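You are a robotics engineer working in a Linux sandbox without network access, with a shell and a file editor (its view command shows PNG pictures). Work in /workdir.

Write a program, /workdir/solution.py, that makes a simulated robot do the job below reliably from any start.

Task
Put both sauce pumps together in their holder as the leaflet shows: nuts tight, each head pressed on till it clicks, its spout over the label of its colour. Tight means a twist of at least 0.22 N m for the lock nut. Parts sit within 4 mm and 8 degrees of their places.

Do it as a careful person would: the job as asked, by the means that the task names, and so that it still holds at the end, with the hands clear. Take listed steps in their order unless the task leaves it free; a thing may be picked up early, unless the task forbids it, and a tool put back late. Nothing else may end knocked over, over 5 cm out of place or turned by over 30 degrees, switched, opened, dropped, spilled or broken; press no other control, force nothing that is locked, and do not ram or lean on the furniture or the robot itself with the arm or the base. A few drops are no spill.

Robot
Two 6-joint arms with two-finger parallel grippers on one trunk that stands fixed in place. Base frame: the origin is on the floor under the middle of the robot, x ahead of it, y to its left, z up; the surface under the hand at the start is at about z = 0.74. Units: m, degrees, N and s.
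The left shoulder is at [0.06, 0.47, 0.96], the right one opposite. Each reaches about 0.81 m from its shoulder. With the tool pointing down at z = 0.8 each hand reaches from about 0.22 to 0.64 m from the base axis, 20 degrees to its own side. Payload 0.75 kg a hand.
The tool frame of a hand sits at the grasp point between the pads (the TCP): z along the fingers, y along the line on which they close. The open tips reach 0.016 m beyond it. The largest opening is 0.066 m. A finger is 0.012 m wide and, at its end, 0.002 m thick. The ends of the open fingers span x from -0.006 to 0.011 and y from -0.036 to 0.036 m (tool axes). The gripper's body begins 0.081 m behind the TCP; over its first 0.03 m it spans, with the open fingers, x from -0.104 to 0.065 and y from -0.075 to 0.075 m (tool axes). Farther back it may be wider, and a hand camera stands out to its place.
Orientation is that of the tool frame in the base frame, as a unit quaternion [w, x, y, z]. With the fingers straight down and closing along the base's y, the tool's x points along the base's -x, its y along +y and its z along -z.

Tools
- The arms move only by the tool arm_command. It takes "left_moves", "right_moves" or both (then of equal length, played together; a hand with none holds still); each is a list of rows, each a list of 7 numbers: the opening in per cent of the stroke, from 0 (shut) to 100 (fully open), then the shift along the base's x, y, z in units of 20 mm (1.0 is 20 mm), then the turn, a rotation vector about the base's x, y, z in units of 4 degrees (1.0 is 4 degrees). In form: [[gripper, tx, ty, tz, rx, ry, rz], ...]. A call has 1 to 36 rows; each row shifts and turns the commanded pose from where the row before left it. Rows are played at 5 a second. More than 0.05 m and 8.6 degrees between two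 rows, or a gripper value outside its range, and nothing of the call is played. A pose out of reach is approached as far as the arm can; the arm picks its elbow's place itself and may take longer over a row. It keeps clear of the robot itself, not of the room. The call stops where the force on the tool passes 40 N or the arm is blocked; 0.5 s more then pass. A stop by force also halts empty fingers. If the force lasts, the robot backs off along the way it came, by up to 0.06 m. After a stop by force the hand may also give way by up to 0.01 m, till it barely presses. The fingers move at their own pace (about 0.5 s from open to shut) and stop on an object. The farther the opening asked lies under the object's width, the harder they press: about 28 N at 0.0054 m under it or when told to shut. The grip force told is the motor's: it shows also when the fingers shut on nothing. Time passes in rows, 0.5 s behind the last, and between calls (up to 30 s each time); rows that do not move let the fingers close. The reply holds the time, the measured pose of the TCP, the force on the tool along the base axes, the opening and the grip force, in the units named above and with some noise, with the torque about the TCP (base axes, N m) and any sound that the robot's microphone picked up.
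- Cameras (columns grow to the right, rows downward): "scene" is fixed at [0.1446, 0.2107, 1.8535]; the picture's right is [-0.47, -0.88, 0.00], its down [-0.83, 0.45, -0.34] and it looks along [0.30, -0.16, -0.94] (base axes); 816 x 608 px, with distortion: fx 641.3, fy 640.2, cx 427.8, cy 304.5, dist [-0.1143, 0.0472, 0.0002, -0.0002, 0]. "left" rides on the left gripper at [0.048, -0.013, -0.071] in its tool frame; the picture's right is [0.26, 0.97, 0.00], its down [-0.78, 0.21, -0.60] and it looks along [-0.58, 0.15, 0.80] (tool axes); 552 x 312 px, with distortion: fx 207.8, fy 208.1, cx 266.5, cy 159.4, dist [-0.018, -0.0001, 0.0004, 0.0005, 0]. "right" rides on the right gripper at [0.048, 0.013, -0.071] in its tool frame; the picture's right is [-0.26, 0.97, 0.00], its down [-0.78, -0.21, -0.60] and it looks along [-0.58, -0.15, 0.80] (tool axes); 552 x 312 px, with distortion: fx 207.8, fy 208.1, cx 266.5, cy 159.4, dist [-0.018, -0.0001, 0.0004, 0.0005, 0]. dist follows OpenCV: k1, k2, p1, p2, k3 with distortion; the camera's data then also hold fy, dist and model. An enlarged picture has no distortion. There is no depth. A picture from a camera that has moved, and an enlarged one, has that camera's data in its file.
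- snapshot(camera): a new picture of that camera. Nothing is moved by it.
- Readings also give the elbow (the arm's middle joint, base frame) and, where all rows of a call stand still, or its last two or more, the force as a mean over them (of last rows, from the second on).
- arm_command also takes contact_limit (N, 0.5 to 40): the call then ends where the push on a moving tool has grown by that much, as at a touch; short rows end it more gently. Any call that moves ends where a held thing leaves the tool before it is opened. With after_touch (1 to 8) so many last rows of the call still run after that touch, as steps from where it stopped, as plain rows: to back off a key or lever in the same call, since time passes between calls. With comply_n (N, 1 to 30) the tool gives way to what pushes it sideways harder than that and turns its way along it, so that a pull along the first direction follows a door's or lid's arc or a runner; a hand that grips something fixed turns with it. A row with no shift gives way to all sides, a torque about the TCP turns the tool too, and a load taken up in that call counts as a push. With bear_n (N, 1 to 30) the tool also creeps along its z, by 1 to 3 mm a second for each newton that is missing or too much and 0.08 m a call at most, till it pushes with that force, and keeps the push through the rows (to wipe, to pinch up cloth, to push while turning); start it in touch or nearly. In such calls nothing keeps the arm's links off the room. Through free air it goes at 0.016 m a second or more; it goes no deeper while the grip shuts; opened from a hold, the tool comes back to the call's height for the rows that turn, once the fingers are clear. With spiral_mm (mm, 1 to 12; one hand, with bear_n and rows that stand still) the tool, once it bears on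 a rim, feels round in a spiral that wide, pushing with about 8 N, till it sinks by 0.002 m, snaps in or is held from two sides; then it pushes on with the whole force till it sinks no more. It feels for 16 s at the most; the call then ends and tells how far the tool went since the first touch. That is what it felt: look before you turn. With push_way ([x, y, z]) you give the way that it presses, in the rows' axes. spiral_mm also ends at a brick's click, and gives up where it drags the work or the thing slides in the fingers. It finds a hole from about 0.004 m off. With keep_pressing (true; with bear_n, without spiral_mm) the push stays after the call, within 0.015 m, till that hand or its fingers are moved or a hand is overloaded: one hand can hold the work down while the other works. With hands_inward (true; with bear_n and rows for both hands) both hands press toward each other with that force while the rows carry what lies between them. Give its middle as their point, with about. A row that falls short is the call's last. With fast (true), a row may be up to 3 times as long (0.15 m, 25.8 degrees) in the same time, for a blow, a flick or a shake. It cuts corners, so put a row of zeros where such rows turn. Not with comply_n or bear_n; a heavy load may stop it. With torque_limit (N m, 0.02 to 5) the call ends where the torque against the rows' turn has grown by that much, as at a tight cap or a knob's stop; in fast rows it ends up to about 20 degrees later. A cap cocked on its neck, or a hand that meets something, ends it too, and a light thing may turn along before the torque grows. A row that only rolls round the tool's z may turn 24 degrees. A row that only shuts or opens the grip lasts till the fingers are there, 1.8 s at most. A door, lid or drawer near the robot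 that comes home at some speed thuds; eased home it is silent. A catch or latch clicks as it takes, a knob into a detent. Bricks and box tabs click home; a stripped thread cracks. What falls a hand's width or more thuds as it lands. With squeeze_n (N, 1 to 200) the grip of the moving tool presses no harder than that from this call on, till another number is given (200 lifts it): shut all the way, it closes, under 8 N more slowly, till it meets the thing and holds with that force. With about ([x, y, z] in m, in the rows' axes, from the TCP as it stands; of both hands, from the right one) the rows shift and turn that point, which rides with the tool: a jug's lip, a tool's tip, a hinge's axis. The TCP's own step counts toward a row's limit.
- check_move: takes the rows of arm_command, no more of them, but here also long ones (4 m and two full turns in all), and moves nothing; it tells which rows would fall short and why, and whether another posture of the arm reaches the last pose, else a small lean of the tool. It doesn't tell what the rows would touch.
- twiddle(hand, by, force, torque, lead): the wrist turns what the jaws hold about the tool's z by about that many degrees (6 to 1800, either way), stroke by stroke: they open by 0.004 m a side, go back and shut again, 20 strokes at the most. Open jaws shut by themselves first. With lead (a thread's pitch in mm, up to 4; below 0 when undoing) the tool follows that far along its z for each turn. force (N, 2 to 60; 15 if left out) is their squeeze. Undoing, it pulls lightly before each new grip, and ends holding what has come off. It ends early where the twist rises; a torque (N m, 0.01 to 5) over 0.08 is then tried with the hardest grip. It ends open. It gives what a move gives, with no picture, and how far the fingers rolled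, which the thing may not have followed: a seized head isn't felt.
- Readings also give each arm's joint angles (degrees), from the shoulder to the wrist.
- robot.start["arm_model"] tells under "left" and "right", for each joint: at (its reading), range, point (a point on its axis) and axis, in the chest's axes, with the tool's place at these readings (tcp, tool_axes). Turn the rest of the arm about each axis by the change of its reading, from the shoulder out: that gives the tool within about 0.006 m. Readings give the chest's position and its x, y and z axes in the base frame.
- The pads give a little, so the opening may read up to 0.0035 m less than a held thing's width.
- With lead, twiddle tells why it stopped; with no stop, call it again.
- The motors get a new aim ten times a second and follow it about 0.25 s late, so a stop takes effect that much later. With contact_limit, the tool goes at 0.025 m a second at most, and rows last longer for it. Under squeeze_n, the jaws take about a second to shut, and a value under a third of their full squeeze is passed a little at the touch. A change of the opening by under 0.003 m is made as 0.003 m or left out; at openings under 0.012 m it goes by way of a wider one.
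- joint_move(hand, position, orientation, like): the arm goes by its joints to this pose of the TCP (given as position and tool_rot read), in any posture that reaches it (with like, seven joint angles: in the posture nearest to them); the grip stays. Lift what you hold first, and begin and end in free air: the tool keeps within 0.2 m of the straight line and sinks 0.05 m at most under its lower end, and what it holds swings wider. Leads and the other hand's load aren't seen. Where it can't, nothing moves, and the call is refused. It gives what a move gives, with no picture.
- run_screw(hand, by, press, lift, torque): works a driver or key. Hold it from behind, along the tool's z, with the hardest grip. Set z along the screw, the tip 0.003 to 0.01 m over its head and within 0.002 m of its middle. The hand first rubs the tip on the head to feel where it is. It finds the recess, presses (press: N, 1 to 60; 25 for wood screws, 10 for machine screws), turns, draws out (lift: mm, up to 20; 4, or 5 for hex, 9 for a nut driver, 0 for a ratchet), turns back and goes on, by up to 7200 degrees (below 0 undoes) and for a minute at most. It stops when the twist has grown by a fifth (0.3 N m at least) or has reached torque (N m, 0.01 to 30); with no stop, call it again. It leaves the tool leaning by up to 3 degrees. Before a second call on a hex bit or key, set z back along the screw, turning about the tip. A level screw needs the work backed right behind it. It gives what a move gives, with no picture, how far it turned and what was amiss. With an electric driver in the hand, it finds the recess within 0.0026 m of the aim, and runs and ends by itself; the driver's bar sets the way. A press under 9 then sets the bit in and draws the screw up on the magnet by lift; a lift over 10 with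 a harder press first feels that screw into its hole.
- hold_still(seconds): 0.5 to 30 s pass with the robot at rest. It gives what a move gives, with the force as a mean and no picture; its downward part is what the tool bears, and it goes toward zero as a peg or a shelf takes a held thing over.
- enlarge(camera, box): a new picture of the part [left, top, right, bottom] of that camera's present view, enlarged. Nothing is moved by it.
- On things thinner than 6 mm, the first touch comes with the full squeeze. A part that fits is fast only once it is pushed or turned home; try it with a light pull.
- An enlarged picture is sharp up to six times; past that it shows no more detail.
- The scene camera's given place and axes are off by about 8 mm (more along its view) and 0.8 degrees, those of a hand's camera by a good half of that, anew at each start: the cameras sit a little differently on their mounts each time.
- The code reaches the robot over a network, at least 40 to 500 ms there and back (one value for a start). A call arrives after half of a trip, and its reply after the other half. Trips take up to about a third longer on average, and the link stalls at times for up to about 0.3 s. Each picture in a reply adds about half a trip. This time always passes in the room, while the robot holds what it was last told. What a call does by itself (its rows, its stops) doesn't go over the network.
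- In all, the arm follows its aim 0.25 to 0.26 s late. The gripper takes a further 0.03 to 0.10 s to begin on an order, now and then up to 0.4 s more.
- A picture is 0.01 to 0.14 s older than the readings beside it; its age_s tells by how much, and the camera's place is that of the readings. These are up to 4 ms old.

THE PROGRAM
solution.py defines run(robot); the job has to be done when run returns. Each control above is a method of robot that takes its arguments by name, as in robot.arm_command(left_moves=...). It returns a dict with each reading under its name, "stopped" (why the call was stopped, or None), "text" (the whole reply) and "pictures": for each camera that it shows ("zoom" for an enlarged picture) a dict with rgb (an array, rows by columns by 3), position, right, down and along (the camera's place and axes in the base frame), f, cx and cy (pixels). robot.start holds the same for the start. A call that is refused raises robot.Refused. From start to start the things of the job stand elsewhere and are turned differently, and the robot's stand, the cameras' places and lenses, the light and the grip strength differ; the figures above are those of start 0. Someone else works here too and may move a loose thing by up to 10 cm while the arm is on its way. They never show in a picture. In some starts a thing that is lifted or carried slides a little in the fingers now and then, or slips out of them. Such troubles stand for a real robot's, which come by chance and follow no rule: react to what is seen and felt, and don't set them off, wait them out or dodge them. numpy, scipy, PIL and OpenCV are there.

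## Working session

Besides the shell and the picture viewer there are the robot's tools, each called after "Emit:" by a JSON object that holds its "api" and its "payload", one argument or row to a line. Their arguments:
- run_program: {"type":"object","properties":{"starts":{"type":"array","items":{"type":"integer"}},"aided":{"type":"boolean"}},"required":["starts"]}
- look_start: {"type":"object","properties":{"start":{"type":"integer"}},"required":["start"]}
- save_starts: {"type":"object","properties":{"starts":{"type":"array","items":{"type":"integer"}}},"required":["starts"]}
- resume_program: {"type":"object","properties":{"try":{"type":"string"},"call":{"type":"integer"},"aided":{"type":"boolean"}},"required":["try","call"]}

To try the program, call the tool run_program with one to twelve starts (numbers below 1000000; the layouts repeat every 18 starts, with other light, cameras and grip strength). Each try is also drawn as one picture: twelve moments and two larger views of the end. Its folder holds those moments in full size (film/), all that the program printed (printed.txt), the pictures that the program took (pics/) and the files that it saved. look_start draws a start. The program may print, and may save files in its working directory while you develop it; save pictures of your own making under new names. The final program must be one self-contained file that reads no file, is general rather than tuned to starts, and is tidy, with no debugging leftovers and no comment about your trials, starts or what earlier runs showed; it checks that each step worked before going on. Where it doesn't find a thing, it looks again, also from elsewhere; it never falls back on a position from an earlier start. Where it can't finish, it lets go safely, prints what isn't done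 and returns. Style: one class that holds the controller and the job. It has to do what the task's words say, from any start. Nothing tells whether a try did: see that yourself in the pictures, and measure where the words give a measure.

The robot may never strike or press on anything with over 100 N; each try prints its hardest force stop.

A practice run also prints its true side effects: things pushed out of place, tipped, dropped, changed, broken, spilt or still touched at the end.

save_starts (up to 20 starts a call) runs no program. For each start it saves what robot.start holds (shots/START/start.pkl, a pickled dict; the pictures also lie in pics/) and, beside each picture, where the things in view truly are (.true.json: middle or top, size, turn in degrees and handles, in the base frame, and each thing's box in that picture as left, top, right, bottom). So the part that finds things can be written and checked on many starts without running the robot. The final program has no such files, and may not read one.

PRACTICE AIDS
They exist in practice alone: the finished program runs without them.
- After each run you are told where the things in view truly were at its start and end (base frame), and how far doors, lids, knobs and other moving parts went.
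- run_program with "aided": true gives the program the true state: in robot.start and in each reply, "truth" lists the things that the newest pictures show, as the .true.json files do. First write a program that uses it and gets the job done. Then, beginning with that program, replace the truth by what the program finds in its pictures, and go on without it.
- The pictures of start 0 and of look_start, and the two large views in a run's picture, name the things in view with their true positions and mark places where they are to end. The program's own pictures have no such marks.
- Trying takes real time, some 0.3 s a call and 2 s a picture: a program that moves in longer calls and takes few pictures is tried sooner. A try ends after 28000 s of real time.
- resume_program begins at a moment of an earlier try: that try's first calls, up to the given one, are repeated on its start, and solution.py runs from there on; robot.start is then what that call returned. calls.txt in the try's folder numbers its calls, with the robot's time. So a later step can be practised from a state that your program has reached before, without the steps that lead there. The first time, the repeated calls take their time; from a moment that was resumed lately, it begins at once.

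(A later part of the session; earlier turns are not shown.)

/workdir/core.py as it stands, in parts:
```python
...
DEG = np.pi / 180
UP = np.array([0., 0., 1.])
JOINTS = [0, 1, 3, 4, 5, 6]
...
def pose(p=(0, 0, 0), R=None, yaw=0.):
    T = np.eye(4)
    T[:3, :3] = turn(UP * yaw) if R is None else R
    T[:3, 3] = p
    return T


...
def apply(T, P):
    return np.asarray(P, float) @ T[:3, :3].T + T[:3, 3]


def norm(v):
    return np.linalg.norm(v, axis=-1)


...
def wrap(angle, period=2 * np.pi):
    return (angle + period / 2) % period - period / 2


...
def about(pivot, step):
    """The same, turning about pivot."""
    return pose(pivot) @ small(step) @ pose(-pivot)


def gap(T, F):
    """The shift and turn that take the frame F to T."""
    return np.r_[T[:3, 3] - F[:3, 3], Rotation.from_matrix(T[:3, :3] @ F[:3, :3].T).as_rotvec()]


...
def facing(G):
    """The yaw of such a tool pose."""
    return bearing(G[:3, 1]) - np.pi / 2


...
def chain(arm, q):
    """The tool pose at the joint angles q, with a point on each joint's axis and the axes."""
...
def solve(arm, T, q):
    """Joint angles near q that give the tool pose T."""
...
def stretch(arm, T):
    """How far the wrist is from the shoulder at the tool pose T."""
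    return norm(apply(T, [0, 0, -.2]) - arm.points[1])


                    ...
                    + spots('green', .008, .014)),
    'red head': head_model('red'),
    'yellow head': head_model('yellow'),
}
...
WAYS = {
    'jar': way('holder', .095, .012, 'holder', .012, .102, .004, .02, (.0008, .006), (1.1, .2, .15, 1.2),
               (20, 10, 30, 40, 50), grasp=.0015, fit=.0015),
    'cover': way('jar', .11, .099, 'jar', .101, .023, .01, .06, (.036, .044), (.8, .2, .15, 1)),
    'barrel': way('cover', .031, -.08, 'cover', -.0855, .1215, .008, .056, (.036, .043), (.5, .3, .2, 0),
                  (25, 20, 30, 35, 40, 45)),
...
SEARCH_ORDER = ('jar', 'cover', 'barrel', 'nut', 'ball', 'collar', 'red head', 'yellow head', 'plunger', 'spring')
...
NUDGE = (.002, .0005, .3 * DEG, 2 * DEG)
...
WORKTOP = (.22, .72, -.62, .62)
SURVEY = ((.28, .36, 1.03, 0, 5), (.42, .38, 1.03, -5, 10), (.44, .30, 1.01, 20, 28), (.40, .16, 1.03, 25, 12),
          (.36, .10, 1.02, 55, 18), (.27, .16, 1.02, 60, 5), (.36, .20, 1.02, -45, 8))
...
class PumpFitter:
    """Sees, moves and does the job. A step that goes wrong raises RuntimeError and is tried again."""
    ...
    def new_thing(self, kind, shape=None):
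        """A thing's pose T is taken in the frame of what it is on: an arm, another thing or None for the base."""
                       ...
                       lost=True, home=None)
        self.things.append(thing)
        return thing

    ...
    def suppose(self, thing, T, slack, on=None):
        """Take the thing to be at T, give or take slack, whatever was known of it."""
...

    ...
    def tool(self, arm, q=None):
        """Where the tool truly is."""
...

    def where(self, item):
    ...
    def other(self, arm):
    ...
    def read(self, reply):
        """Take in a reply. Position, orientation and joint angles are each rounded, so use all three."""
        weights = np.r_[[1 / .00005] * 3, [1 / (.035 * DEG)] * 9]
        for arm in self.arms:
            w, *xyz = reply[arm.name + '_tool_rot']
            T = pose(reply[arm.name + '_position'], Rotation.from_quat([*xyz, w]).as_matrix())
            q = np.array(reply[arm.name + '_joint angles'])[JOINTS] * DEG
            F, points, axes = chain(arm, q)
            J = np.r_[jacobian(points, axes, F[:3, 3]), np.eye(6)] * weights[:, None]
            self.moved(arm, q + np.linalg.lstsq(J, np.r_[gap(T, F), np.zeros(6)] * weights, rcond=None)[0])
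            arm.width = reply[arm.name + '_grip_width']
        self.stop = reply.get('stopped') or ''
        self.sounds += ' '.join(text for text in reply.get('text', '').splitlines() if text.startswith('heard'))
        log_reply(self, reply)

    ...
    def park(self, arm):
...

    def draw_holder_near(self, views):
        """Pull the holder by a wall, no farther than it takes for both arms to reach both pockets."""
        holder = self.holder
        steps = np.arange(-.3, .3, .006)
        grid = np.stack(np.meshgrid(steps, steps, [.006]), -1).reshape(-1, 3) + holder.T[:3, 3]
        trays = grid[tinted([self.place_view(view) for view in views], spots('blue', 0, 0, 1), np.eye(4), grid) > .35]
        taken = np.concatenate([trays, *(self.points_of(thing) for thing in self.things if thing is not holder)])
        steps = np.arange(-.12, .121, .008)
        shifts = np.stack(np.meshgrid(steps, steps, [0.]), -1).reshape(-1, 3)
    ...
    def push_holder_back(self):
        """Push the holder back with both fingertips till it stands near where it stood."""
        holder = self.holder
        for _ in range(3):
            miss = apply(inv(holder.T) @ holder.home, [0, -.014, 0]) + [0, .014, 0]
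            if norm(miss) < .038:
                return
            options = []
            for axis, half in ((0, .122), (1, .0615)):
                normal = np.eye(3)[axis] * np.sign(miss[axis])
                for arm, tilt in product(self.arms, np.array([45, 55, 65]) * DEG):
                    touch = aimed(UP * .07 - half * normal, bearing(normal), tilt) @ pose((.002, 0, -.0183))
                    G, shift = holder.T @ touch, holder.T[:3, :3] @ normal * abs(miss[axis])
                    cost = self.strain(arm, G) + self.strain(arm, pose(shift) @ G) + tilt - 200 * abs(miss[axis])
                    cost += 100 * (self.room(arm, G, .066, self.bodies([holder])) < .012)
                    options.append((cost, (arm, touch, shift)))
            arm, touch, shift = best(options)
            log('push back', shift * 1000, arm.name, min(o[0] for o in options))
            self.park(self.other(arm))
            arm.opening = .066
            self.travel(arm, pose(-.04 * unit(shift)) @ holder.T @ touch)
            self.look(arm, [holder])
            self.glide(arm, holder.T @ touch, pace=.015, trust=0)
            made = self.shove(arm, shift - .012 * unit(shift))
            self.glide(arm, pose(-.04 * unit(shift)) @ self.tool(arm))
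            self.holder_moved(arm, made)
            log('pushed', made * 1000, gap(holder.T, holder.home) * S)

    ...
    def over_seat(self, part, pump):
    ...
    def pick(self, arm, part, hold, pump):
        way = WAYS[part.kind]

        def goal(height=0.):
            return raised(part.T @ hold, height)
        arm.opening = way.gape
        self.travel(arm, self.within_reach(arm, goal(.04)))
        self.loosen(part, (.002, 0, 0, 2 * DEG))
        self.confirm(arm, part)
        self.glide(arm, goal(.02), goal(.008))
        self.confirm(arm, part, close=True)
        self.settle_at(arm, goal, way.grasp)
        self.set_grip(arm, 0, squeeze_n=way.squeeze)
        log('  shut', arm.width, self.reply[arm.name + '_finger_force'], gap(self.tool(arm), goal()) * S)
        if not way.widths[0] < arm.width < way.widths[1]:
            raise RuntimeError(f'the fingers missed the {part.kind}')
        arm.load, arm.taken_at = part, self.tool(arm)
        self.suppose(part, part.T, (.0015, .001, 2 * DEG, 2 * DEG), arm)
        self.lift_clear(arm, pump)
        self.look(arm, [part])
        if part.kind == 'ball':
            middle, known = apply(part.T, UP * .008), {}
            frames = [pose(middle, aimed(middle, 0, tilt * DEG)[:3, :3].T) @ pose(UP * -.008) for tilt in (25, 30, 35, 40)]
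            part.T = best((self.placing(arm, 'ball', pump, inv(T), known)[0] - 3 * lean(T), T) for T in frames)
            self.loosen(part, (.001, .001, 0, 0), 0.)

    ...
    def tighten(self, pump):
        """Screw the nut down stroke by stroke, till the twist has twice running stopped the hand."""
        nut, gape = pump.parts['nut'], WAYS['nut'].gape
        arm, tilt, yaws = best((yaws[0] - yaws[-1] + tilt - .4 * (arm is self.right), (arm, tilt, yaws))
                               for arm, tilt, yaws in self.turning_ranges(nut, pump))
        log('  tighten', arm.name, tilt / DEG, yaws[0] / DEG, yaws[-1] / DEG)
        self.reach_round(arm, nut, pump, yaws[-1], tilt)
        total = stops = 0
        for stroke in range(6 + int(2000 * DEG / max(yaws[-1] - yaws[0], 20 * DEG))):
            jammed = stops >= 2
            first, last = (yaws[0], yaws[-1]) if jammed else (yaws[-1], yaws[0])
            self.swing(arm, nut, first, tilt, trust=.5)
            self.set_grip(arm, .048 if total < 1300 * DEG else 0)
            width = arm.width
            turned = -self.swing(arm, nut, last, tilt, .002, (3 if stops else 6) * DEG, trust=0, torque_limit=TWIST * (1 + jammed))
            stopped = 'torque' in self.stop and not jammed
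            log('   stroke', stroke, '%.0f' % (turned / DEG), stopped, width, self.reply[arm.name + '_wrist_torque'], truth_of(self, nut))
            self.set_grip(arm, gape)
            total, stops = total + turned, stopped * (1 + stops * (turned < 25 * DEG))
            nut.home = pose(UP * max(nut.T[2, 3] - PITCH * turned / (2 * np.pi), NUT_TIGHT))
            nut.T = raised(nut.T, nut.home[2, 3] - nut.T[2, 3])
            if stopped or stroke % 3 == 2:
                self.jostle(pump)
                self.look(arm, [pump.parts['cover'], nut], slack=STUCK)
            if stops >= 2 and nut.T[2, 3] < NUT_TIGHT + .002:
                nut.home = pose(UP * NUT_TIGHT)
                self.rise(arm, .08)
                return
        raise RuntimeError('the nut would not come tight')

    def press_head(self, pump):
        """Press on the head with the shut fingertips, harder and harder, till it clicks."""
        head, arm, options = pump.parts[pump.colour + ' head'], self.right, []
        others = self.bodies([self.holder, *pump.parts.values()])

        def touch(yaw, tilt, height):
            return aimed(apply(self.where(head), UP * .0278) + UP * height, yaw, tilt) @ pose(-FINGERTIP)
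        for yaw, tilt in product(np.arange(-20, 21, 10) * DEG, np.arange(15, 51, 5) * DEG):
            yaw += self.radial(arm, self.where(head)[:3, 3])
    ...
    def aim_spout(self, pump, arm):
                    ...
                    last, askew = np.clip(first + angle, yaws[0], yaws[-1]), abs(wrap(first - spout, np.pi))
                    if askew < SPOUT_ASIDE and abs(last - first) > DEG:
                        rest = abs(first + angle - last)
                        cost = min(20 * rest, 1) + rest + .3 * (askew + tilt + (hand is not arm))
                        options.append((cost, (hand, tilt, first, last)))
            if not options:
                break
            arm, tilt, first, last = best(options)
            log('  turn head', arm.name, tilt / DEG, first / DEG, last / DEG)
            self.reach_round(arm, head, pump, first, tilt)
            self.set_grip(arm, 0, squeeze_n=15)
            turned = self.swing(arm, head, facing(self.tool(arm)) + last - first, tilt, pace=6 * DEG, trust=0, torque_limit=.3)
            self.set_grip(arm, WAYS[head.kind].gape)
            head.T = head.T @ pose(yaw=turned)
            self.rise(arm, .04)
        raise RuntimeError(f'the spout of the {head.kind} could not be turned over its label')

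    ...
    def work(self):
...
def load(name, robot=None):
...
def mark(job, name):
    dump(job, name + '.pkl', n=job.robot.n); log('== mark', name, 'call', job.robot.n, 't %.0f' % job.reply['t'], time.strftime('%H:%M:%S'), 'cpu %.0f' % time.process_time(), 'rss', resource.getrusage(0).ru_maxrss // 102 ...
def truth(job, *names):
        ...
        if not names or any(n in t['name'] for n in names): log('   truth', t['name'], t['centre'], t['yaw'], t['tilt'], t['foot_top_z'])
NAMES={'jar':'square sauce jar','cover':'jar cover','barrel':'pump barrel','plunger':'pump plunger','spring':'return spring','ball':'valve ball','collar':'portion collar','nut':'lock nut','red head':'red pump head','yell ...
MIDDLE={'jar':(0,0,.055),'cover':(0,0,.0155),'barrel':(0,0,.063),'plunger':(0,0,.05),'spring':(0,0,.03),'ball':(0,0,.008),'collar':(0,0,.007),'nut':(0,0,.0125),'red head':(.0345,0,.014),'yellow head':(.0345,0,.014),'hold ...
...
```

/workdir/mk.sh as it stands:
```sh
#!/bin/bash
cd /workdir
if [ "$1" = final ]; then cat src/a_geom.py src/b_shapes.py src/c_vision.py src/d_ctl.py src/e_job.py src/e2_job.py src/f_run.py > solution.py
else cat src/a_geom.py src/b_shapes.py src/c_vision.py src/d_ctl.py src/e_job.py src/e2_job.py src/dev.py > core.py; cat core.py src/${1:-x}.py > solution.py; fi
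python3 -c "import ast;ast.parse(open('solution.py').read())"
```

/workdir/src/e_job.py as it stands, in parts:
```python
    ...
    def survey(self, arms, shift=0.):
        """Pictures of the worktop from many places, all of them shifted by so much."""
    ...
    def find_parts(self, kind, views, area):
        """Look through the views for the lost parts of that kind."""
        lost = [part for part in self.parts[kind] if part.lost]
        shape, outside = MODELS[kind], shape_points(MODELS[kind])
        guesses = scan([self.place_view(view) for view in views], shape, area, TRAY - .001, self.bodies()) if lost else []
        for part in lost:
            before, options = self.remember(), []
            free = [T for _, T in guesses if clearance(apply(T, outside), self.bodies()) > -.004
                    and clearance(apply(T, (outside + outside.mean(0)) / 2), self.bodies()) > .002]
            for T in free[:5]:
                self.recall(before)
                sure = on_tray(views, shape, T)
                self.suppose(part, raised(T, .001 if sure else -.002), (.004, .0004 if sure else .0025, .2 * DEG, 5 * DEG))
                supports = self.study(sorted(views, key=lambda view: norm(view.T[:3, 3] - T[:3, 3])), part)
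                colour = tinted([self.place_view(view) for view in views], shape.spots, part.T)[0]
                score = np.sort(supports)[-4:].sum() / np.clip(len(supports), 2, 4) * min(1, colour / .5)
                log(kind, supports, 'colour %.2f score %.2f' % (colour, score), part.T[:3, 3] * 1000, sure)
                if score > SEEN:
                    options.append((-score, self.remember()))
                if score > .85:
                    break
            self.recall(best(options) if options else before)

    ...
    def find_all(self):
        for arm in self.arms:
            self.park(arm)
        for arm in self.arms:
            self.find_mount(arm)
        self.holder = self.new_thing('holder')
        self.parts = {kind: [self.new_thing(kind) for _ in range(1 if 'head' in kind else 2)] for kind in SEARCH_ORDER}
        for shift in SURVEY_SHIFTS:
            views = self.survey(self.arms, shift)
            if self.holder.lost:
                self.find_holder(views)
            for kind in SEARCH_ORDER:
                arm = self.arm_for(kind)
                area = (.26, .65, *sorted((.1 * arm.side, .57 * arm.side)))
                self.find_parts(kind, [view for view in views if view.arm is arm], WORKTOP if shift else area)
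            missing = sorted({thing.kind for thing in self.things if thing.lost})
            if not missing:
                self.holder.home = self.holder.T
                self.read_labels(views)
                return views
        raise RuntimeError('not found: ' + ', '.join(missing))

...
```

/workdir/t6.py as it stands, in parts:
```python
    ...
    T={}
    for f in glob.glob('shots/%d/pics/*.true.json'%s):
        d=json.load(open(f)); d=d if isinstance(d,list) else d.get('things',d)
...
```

```bash
cd /workdir && python3 - <<'EOF'
s=open('/workdir/src/e_job.py').read()
s=s.replace("if score > .85:","if score > .75:")
open('/workdir/src/e_job.py','w').write(s)
s=open('/workdir/src/d_ctl.py').read()
i=s.index("SURVEY = (("); j=s.index("SURVEY_SHIFTS")
s=s[:i]+"""SURVEY = ((.24, .47, 1.03, 0, 0), (.25, .27, 1.03, -15, 0), (.27, .16, 1.02, 60, 5), (.36, .10, 1.02, 55, 18),
          (.40, .16, 1.03, 25, 12), (.44, .30, 1.01, 20, 28), (.42, .38, 1.03, -5, 10), (.36, .22, 1.02, -65, 5))
"""+s[j:]
open('/workdir/src/d_ctl.py','w').write(s)
EOF
cat > mock.py <<'EOF'
# kinematic stand-in for the robot: checks the planning code for slips of the pen, reach and joint ranges
import core, json, glob
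from core import *
core.save=lambda *a: None
core.mark=lambda job,name: V and print('==',name,'%.0f'%job.robot.t,'cpu %.0f'%time.process_time())
V='-v' in sys.argv
core.log=(lambda *a: print(*a)) if V else (lambda *a: print('  ',*a) if any(k in str(a[0]) for k in('TROUBLE','drag','push back','tighten','turn head')) else None)
core.log_look=lambda *a: None
LO=np.array([-175,-104,2,-175,-105,-175])*DEG; HI=np.array([175,70,178,175,126,175])*DEG
class Mock:
    Refused=ZeroDivisionError
    def __init__(s,start): s.start=start; s.t=0; s.n=0; s.turned=0; s.far=0; s.near=9; s.bad=set(); s.hands=9
    def bind(s,job):
        s.job=job; s.q={a.name:a.q.copy() for a in job.arms}; s.cmd={a.name:chain(a,a.q)[0] for a in job.arms}; s.w={a.name:.066 for a in job.arms}
    def reply(s,**k):
        r={'t':s.t,'stopped':None,'text':'t: 0'}
        for a in s.job.arms:
            T=chain(a,s.q[a.name])[0]; x,y,z,w=Rotation.from_matrix(T[:3,:3]).as_quat(); j=np.zeros(7); j[JOINTS]=s.q[a.name]/DEG
            r.update({a.name+'_position':T[:3,3],a.name+'_tool_rot':[w,x,y,z],a.name+'_joint angles':j,a.name+'_grip_width':s.w[a.name],a.name+'_force':0,a.name+'_finger_force':0,a.name+'_wrist_torque':0})
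        r.update(k); return r
    def arm_command(s,left_moves=None,right_moves=None,torque_limit=None,**k):
        a=s.job.left if left_moves else s.job.right; rows=np.array(left_moves or right_moves); s.n+=1; s.t+=.2*len(rows)+.8
        assert len(rows)<=36 and norm(rows[:,1:4]).max()<=2.5 and norm(rows[:,4:]).max()<=2.15
        fn=[f.name for f in traceback.extract_stack()]; y0=facing(s.cmd[a.name]); out={}
        for r in rows:
            s.cmd[a.name]=about(s.cmd[a.name][:3,3],np.r_[r[1:4]*.02,r[4:]*4*DEG])@s.cmd[a.name]
            q=solve(a,s.cmd[a.name],s.q[a.name])
            if 'bear' in fn: continue
            s.q[a.name]=q; T=chain(a,q)[0]; s.far=max(s.far,stretch(a,T))
            if (q<LO).any() or (q>HI).any() or norm(gap(T,s.cmd[a.name]))>1e-3: s.bad.add((fn[-5],fn[-4],a.name,tuple(np.where((q<LO)|(q>HI))[0])))
            s.near=min(s.near,abs(q[4]))
        if 'shove' in fn:
            f=sys._getframe(2); s.q[a.name]=f.f_locals['q']
        b=s.job.other(a); d=min(norm(apply(s.job.tool(a),[0,0,-u])-apply(s.job.tool(b),[0,0,-v])) for u in(0,.1,.2) for v in(0,.1,.2))
        if d<s.hands: s.hands=d; s.handsat=fn[-6:-3]
        g=rows[-1,0]*.00066; P=s.job.tool(a)[:3,3]
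        if 'press_head' in fn: s.w[a.name]=g; out['text']='heard: snap' if 'bear' in fn else ''
        elif 'draw_holder_near' in fn: s.w[a.name]=max(g,.014)
        elif a.load is None or g>s.w[a.name]:
            near=[(norm(apply(s.job.where(t),UP*WAYS[t.kind].height)-P),np.mean(WAYS[t.kind].widths)) for t in s.job.things if t.kind in WAYS]
            s.w[a.name]=max(g,min(near)[1] if min(near)[0]<.06 else 0)
            if 'let_go' in fn: out['text']='heard: thud'; s.turned=0
        if torque_limit and 'tighten' in fn:
            s.turned+=wrap(y0-facing(s.cmd[a.name]))
            if s.turned>1080*DEG:
                out['stopped']='torque'
                if s.turned>1200*DEG: s.q[a.name]=s.job.left.q if a is s.job.left else s.job.right.q
                s.turned=1300*DEG; s.cmd[a.name]=chain(a,s.q[a.name])[0]
        return s.reply(**out)
for n in [int(x) for x in sys.argv[1:] if x[0]!='-']:
    start=pickle.load(open('shots/%d/start.pkl'%n,'rb')); rob=Mock(start); job=PumpFitter(rob); rob.bind(job); t0=time.process_time()
    TR={}
    for f in glob.glob('shots/%d/pics/*.true.json'%n):
        d=json.load(open(f)); d=d if isinstance(d,list) else d.get('things',d)
        for t in d: TR.setdefault(t['name'],{})[tuple(t['centre'])]=t
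    b=np.array(max(TR['pump barrel'],key=lambda c:c[1]))[:2]-(.535,-.191)
    FIX={'nut':[(.45,-.313),(.45,-.393)],'ball':[(.39,-.191),(.39,-.256)],'collar':[(.315,-.191),(.315,-.256)],'spring':[(.46,-.191),(.46,-.256)],'barrel':[(.535,-.191),(.535,-.256)],'red head':[(.372,-.322)],'yellow head':[(.33,-.45)]}
    def find_all():
        for a in job.arms: job.park(a)
        job.survey(job.arms)
        job.holder=job.new_thing('holder'); h=list(TR[NAMES['holder']].values())[0]
        job.suppose(job.holder,pose([*h['centre'][:2],.74],yaw=h['yaw']*DEG)@pose((0,.027,0)),NUDGE); job.holder.home=job.holder.T; job.parts={}
        for k in SEARCH_ORDER:
            job.parts[k]=[]
            L=[(np.array(c)+b,180 if k=='red head' else n*47) for c in FIX[k]] if k in FIX else [(t['centre'][:2],t['yaw']) for t in TR[NAMES[k]].values()]
            for c,y in L:
                t=job.new_thing(k); job.suppose(t,pose([*c,.745],yaw=y*DEG),NUDGE); job.parts[k].append(t)
        job.pumps=[Record(x=x,colour=c,parts={}) for x,c in((-.06,'red'),(.06,'yellow'))]
        return []
    def tinted(views,sp,T,shifts=np.zeros((1,3))):
        if sp and sp[0][0]=='blue': return ((shifts[:,1]<-.156+b[1])&(shifts[:,0]>.27+b[0])).astype(float)
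        return np.ones(len(shifts))
    core.tinted=tinted; job.find_all=find_all; job.photograph=lambda *a: setattr(rob,'t',rob.t+1.2)
    job.sight=lambda view,thing,*a: 0. if thing.kind=='spring' and thing.on is None and job.over_seat(thing,job.pumps[0])+job.over_seat(thing,job.pumps[1]) else .9
    print('layout',n); job.work()
    print('   t %.0f calls %d cpu %.0f stretch %.3f minpitch %.0f hands %.3f'%(rob.t,rob.n,time.process_time()-t0,rob.far,rob.near/DEG,rob.hands),rob.handsat,rob.bad or '')
EOF
./mk.sh && python3 mock.py 0 -v 2>&1 | grep -v "colour\|stroke\|enter\|off \|shut\|seated" | tail -70
```

```text
layout 0
Traceback (most recent call last):
  File "/workdir/core.py", line 1770, in work
    self.assemble()
    ~~~~~~~~~~~~~^^
  File "/workdir/core.py", line 1734, in assemble
    self.draw_holder_near(self.find_all())
                          ~~~~~~~~~~~~~^^
  File "/workdir/mock.py", line 59, in find_all
    for a in job.arms: job.park(a)
                       ~~~~~~~~^^^
  File "/workdir/core.py", line 1096, in park
    self.travel(arm, G)
    ~~~~~~~~~~~^^^^^^^^
  File "/workdir/core.py", line 1086, in travel
    self.glide(arm, *[T for T, near in zip(ends, (F, G)) if norm(gap(T, near)) > .002], G)
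    ~~~~~~~~~~^^^^^^^^^^^^^^^^^^^^^^^^^^^^^^^^^^^^^^^^^^^^^^^^^^^^^^^^^^^^^^^^^^^^^^^^^^^^
  File "/workdir/core.py", line 1017, in glide
    self.follow(arm, path[1:], **options)
    ~~~~~~~~~~~^^^^^^^^^^^^^^^^^^^^^^^^^^
  File "/workdir/core.py", line 1006, in follow
    self.play(arm, aims + [q + lead, q + lead, q], rest=0, **options)
    ~~~~~~~~~^^^^^^^^^^^^^^^^^^^^^^^^^^^^^^^^^^^^^^^^^^^^^^^^^^^^^^^^
  File "/workdir/core.py", line 973, in play
    self.read(self.robot.arm_command(**{arm.name + '_moves': rows[first:first + 36]}, **options))
              ~~~~~~~~~~~~~~~~~~~~~~^^^^^^^^^^^^^^^^^^^^^^^^^^^^^^^^^^^^^^^^^^^^^^^^^^^^^^^^^^^^
  File "/workdir/mock.py", line 41, in arm_command
    s.w[a.name]=max(g,min(near)[1] if min(near)[0]<.06 else 0)
                                      ~~~^^^^^^
ValueError: min() iterable argument is empty

During handling of the above exception, another exception occurred:

Traceback (most recent call last):
  File "/workdir/mock.py", line 75, in <module>
    print('layout',n); job.work()
                       ~~~~~~~~^^
  File "/workdir/core.py", line 1777, in work
    self.clear_hands()
    ~~~~~~~~~~~~~~~~^^
  File "/workdir/core.py", line 1762, in clear_hands
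    self.set_grip(arm, max(arm.opening, min(arm.width + .02, .066)))
    ~~~~~~~~~~~~~^^^^^^^^^^^^^^^^^^^^^^^^^^^^^^^^^^^^^^^^^^^^^^^^^^^
  File "/workdir/core.py", line 1046, in set_grip
    self.play(arm, [], rest=3 + 3 * (options.get('squeeze_n', 200) < 200), **options)
    ~~~~~~~~~^^^^^^^^^^^^^^^^^^^^^^^^^^^^^^^^^^^^^^^^^^^^^^^^^^^^^^^^^^^^^^^^^^^^^^^^
  File "/workdir/core.py", line 973, in play
    self.read(self.robot.arm_command(**{arm.name + '_moves': rows[first:first + 36]}, **options))
              ~~~~~~~~~~~~~~~~~~~~~~^^^^^^^^^^^^^^^^^^^^^^^^^^^^^^^^^^^^^^^^^^^^^^^^^^^^^^^^^^^^
  File "/workdir/mock.py", line 41, in arm_command
    s.w[a.name]=max(g,min(near)[1] if min(near)[0]<.06 else 0)
                                      ~~~^^^^^^
ValueError: min() iterable argument is empty
```

```bash
cd /workdir && sed -i 's/for t in s.job.things if t.kind in WAYS\]/for t in s.job.things if t.kind in WAYS]+[(9,0)]/' mock.py && python3 mock.py 0 -v 2>&1 | grep -v "colour\|stroke\|enter\|off \|shut\|seated" | tail -70
```

```text
== plunger_yellow 637 cpu 6
  hold cost 0.0 tilt 25
HEARD 184 None ['heard: thud'] 0.066 0.026
   text 184 heard: thud
HEARD 185 None ['heard: thud'] 0.066 0.026
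   text 185 heard: thud
== plunger_red 689 cpu 7
  hold cost 0.5 tilt 30
HEARD 199 None ['heard: thud'] 0.066 0.066
   text 199 heard: thud
HEARD 200 None ['heard: thud'] 0.066 0.066
   text 200 heard: thud
  tighten left 25.0 -104.25834646425909 5.741653535740909
STOP 243 torque [] 0.05 0.066
STOP 247 torque [] 0.05 0.066
== nut_yellow 956 cpu 9
  hold cost 0.0 tilt 25
HEARD 263 None ['heard: thud'] 0.066 0.066
   text 263 heard: thud
HEARD 264 None ['heard: thud'] 0.066 0.066
   text 264 heard: thud
  tighten right 25.0 -2.7778058534724313 107.22219414652756
STOP 307 torque [] 0.066 0.05
STOP 311 torque [] 0.066 0.05
== nut_red 1219 cpu 11
  hold cost 0.5 tilt 30
HEARD 326 None ['heard: thud'] 0.066 0.04
   text 326 heard: thud
HEARD 327 None ['heard: thud'] 0.066 0.04
   text 327 heard: thud
== collar_yellow 1272 cpu 12
  hold cost 0.0 tilt 25
HEARD 340 None ['heard: thud'] 0.066 0.04
   text 340 heard: thud
HEARD 341 None ['heard: thud'] 0.066 0.04
   text 341 heard: thud
== collar_red 1324 cpu 13
  hold cost 3.8 tilt 30
HEARD 354 None ['heard: thud'] 0.066 0.055999999999999994
   text 354 heard: thud
HEARD 355 None ['heard: thud'] 0.066 0.055999999999999994
   text 355 heard: thud
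HEARD 361 None ['heard: snap'] 0.066 0.0
   text 361 heard: snap
   press 6 0 0 [0. 0. 0.] 
HEARD 362 None ['heard: snap'] 0.066 0.0
   text 362 heard: snap
  spout error -100.0 
  turn head right 40.0 108.02550545450381 8.025505454503824
  spout error -0.0 
== head_yellow 1443 cpu 14
  hold cost 1.1 tilt 30
HEARD 387 None ['heard: thud'] 0.066 0.055999999999999994
   text 387 heard: thud
HEARD 388 None ['heard: thud'] 0.066 0.055999999999999994
   text 388 heard: thud
HEARD 394 None ['heard: snap'] 0.066 0.0
   text 394 heard: snap
   press 6 0 0 [0. 0. 0.] 
HEARD 395 None ['heard: snap'] 0.066 0.0
   text 395 heard: snap
  spout error 130.0 
  turn head right 25.0 2.222194146527569 107.22219414652756
  spout error 25.0 
  turn head right 25.0 -2.7778058534724313 22.236316420039202
  spout error 0.0 
== head_red 1583 cpu 15
  spout error 0.0 
  spout error -0.0 
Both pumps are put together.
```

```bash
cd /workdir && sed -i 's/^core.log_look=.*/core.log_look=lambda *a: None\ncore.log_reply=lambda job,r: setattr(job,"reply",r)/' mock.py && (python3 mock.py 1 2 3 4 5 6 7 8 9 > v/m1.txt 2>&1 & python3 mock.py 10 11 12 13 14 15 16 17 > v/m2.txt 2>&1; wait); cat v/m1.txt v/m2.txt | grep -v "turn head\|tighten\|Both" | cut -c1-220; cat v/m1.txt v/m2.txt | grep tighten | awk '{printf "%s %d %d; ", $2,$3,$5-$4}'
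```

```text
layout 1
   drag [-120.  -16.    0.] right [-41.69  54.    91.63] least 0.012 0.17326932164110898
   dragged [-120.  -16.   -0.] [-120.  -16.    0.] [-120.  -16.    0.    0.    0.    0.]
   push back [105.27 -32.18   0.  ] left -20.461088632933038
   push back [14.73 48.18  0.  ] right -8.881624100123634
   t 1721 calls 470 cpu 16 stretch 0.598 minpitch 2 hands 0.195 ['bring', 'travel', 'glide'] 
layout 2
   t 1613 calls 442 cpu 16 stretch 0.598 minpitch 3 hands 0.160 ['fit_part', 'enter', 'glide'] 
layout 3
   drag [-32. -16.   0.] left [-114.5     1.69   91.63] least 0.012 -1.7154537614832976
   dragged [-32. -16.  -0.] [-32. -16.   0.] [-32. -16.   0.   0.   0.   0.]
   t 1638 calls 448 cpu 15 stretch 0.598 minpitch 0 hands 0.155 ['fit_part', 'enter', 'glide'] 
layout 4
   drag [-32. -24.   0.] left [-41.69 -54.    91.63] least 0.012 -0.2543161012522408
   dragged [-32. -24.  -0.] [-32. -24.   0.] [-32. -24.   0.   0.   0.   0.]
   push back [12.14 31.62  0.  ] right -5.489098491131021
   t 1642 calls 448 cpu 15 stretch 0.598 minpitch 2 hands 0.195 ['fit_part', 'enter', 'glide'] 
layout 5
   t 1581 calls 417 cpu 14 stretch 0.598 minpitch 0 hands 0.155 ['fit_part', 'enter', 'glide'] {('settle_at', 'approach', 'right', (np.int64(3), np.int64(5))), ('fit_part', 'pick', 'right', (np.int64(3), np.int64(5))), (
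layout 6
   t 1626 calls 448 cpu 14 stretch 0.598 minpitch 0 hands 0.154 ['fit_part', 'enter', 'glide'] 
layout 7
   t 1600 calls 440 cpu 14 stretch 0.598 minpitch 0 hands 0.154 ['fit_part', 'enter', 'glide'] 
layout 8
   t 1577 calls 415 cpu 14 stretch 0.587 minpitch 1 hands 0.154 ['fit_part', 'enter', 'glide'] 
layout 9
   t 1584 calls 416 cpu 13 stretch 0.598 minpitch 1 hands 0.157 ['fit_part', 'enter', 'glide'] 
layout 10
   t 1631 calls 432 cpu 16 stretch 0.593 minpitch 0 hands 0.153 ['fit_part', 'enter', 'glide'] 
layout 11
   drag [-88. -40.   0.] left [ 38.31 -54.    91.63] least 0.012 1.0921111875270375
   dragged [-88. -40.  -0.] [-88. -40.   0.] [-88. -40.   0.   0.   0.   0.]
   push back [89.29  3.12  0.  ] right -15.093487059794619
   push back [-1.29 36.88  0.  ] right -5.035604471414278
   t 1632 calls 441 cpu 15 stretch 0.595 minpitch 1 hands 0.154 ['fit_part', 'enter', 'glide'] 
layout 12
   drag [-72. -24.   0.] left [-114.5     1.69   91.63] least 0.012 -1.252170119700629
   dragged [-72. -24.   0.] [-72. -24.   0.] [-72. -24.   0.   0.   0.   0.]
   push back [69.01 30.72  0.  ] right -13.450966894101217
   t 1708 calls 474 cpu 16 stretch 0.599 minpitch 0 hands 0.153 ['fit_part', 'enter', 'glide'] {('rise', 'glide', 'right', (np.int64(3), np.int64(5))), ('pick', 'glide', 'right', (np.int64(5),)), ('settle_at', 'approach'
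layout 13
   t 1576 calls 417 cpu 14 stretch 0.598 minpitch 0 hands 0.157 ['fit_part', 'enter', 'glide'] 
layout 14
   t 1615 calls 426 cpu 14 stretch 0.598 minpitch 0 hands 0.155 ['fit_part', 'enter', 'glide'] {('settle_at', 'approach', 'right', (np.int64(3), np.int64(5))), ('fit_part', 'pick', 'right', (np.int64(3), np.int64(5))), (
layout 15
   drag [-56. -24.   0.] right [-41.69  54.    91.63] least 0.012 -0.14856550416349934
   dragged [-56. -24.  -0.] [-56. -24.   0.] [-56. -24.   0.   0.   0.   0.]
   push back [52.89 -5.56  0.  ] left -8.523185771435676
   t 1712 calls 459 cpu 15 stretch 0.598 minpitch 2 hands 0.156 ['fit_part', 'enter', 'glide'] 
layout 16
   t 1613 calls 438 cpu 14 stretch 0.600 minpitch 1 hands 0.195 ['bring', 'travel', 'glide'] 
layout 17
   drag [-56. -72.   0.] right [-62.83 -54.    90.83] least 0.012 0.7758728495186911
   dragged [-56. -72.  -0.] [-56. -72.   0.] [-56. -72.   0.   0.   0.   0.]
   push back [-6.87 65.39  0.  ] right -10.942074704830585
   push back [62.87  6.61  0.  ] right -9.614828976563143
   t 1806 calls 506 cpu 15 stretch 0.599 minpitch 1 hands 0.154 ['fit_part', 'enter', 'glide'] 
left 25 110; right 25 110; right 29 59; right 25 110; left 25 70; right 25 110; left 25 70; right 35 105; left 25 110; right 25 110; right 25 60; right 25 110; right 25 60; right 25 110; left 25 110; right 25 110; left 25 109; right 25 110; left 25 110; right 25 110; left 25 110; right 25 110; left 25 70; right 25 109; left 25 110; right 25 110; left 25 110; right 25 110; left 25 110; right 25 110; right 25 80; right 25 95; left 25 55; right 25 110; 
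```

```bash
cd /workdir && ls && wc -l src/* && cat mk.sh
```

```text
core.py
dims.py
job.py
kin.py
lib0.py
m.sh
meas.py
mk.sh
mock.py
mont.py
old
pics
runs
s0.pkl
s21.pkl
shapes.py
shots
solution.py
src
start0
t1.py
t2.py
t3.py
t4.py
t5.py
t6.py
t7.py
v
vis.py
  159 src/a_geom.py
  227 src/b_shapes.py
  253 src/c_vision.py
  473 src/d_ctl.py
   83 src/dev.py
  547 src/e2_job.py
  118 src/e_job.py
    4 src/f_run.py
    5 src/sv.py
    7 src/x.py
 1876 total
#!/bin/bash
cd /workdir
if [ "$1" = final ]; then cat src/a_geom.py src/b_shapes.py src/c_vision.py src/d_ctl.py src/e_job.py src/e2_job.py src/f_run.py > solution.py
else cat src/a_geom.py src/b_shapes.py src/c_vision.py src/d_ctl.py src/e_job.py src/e2_job.py src/dev.py > core.py; cat core.py src/${1:-x}.py > solution.py; fi
python3 -c "import ast;ast.parse(open('solution.py').read())"
```

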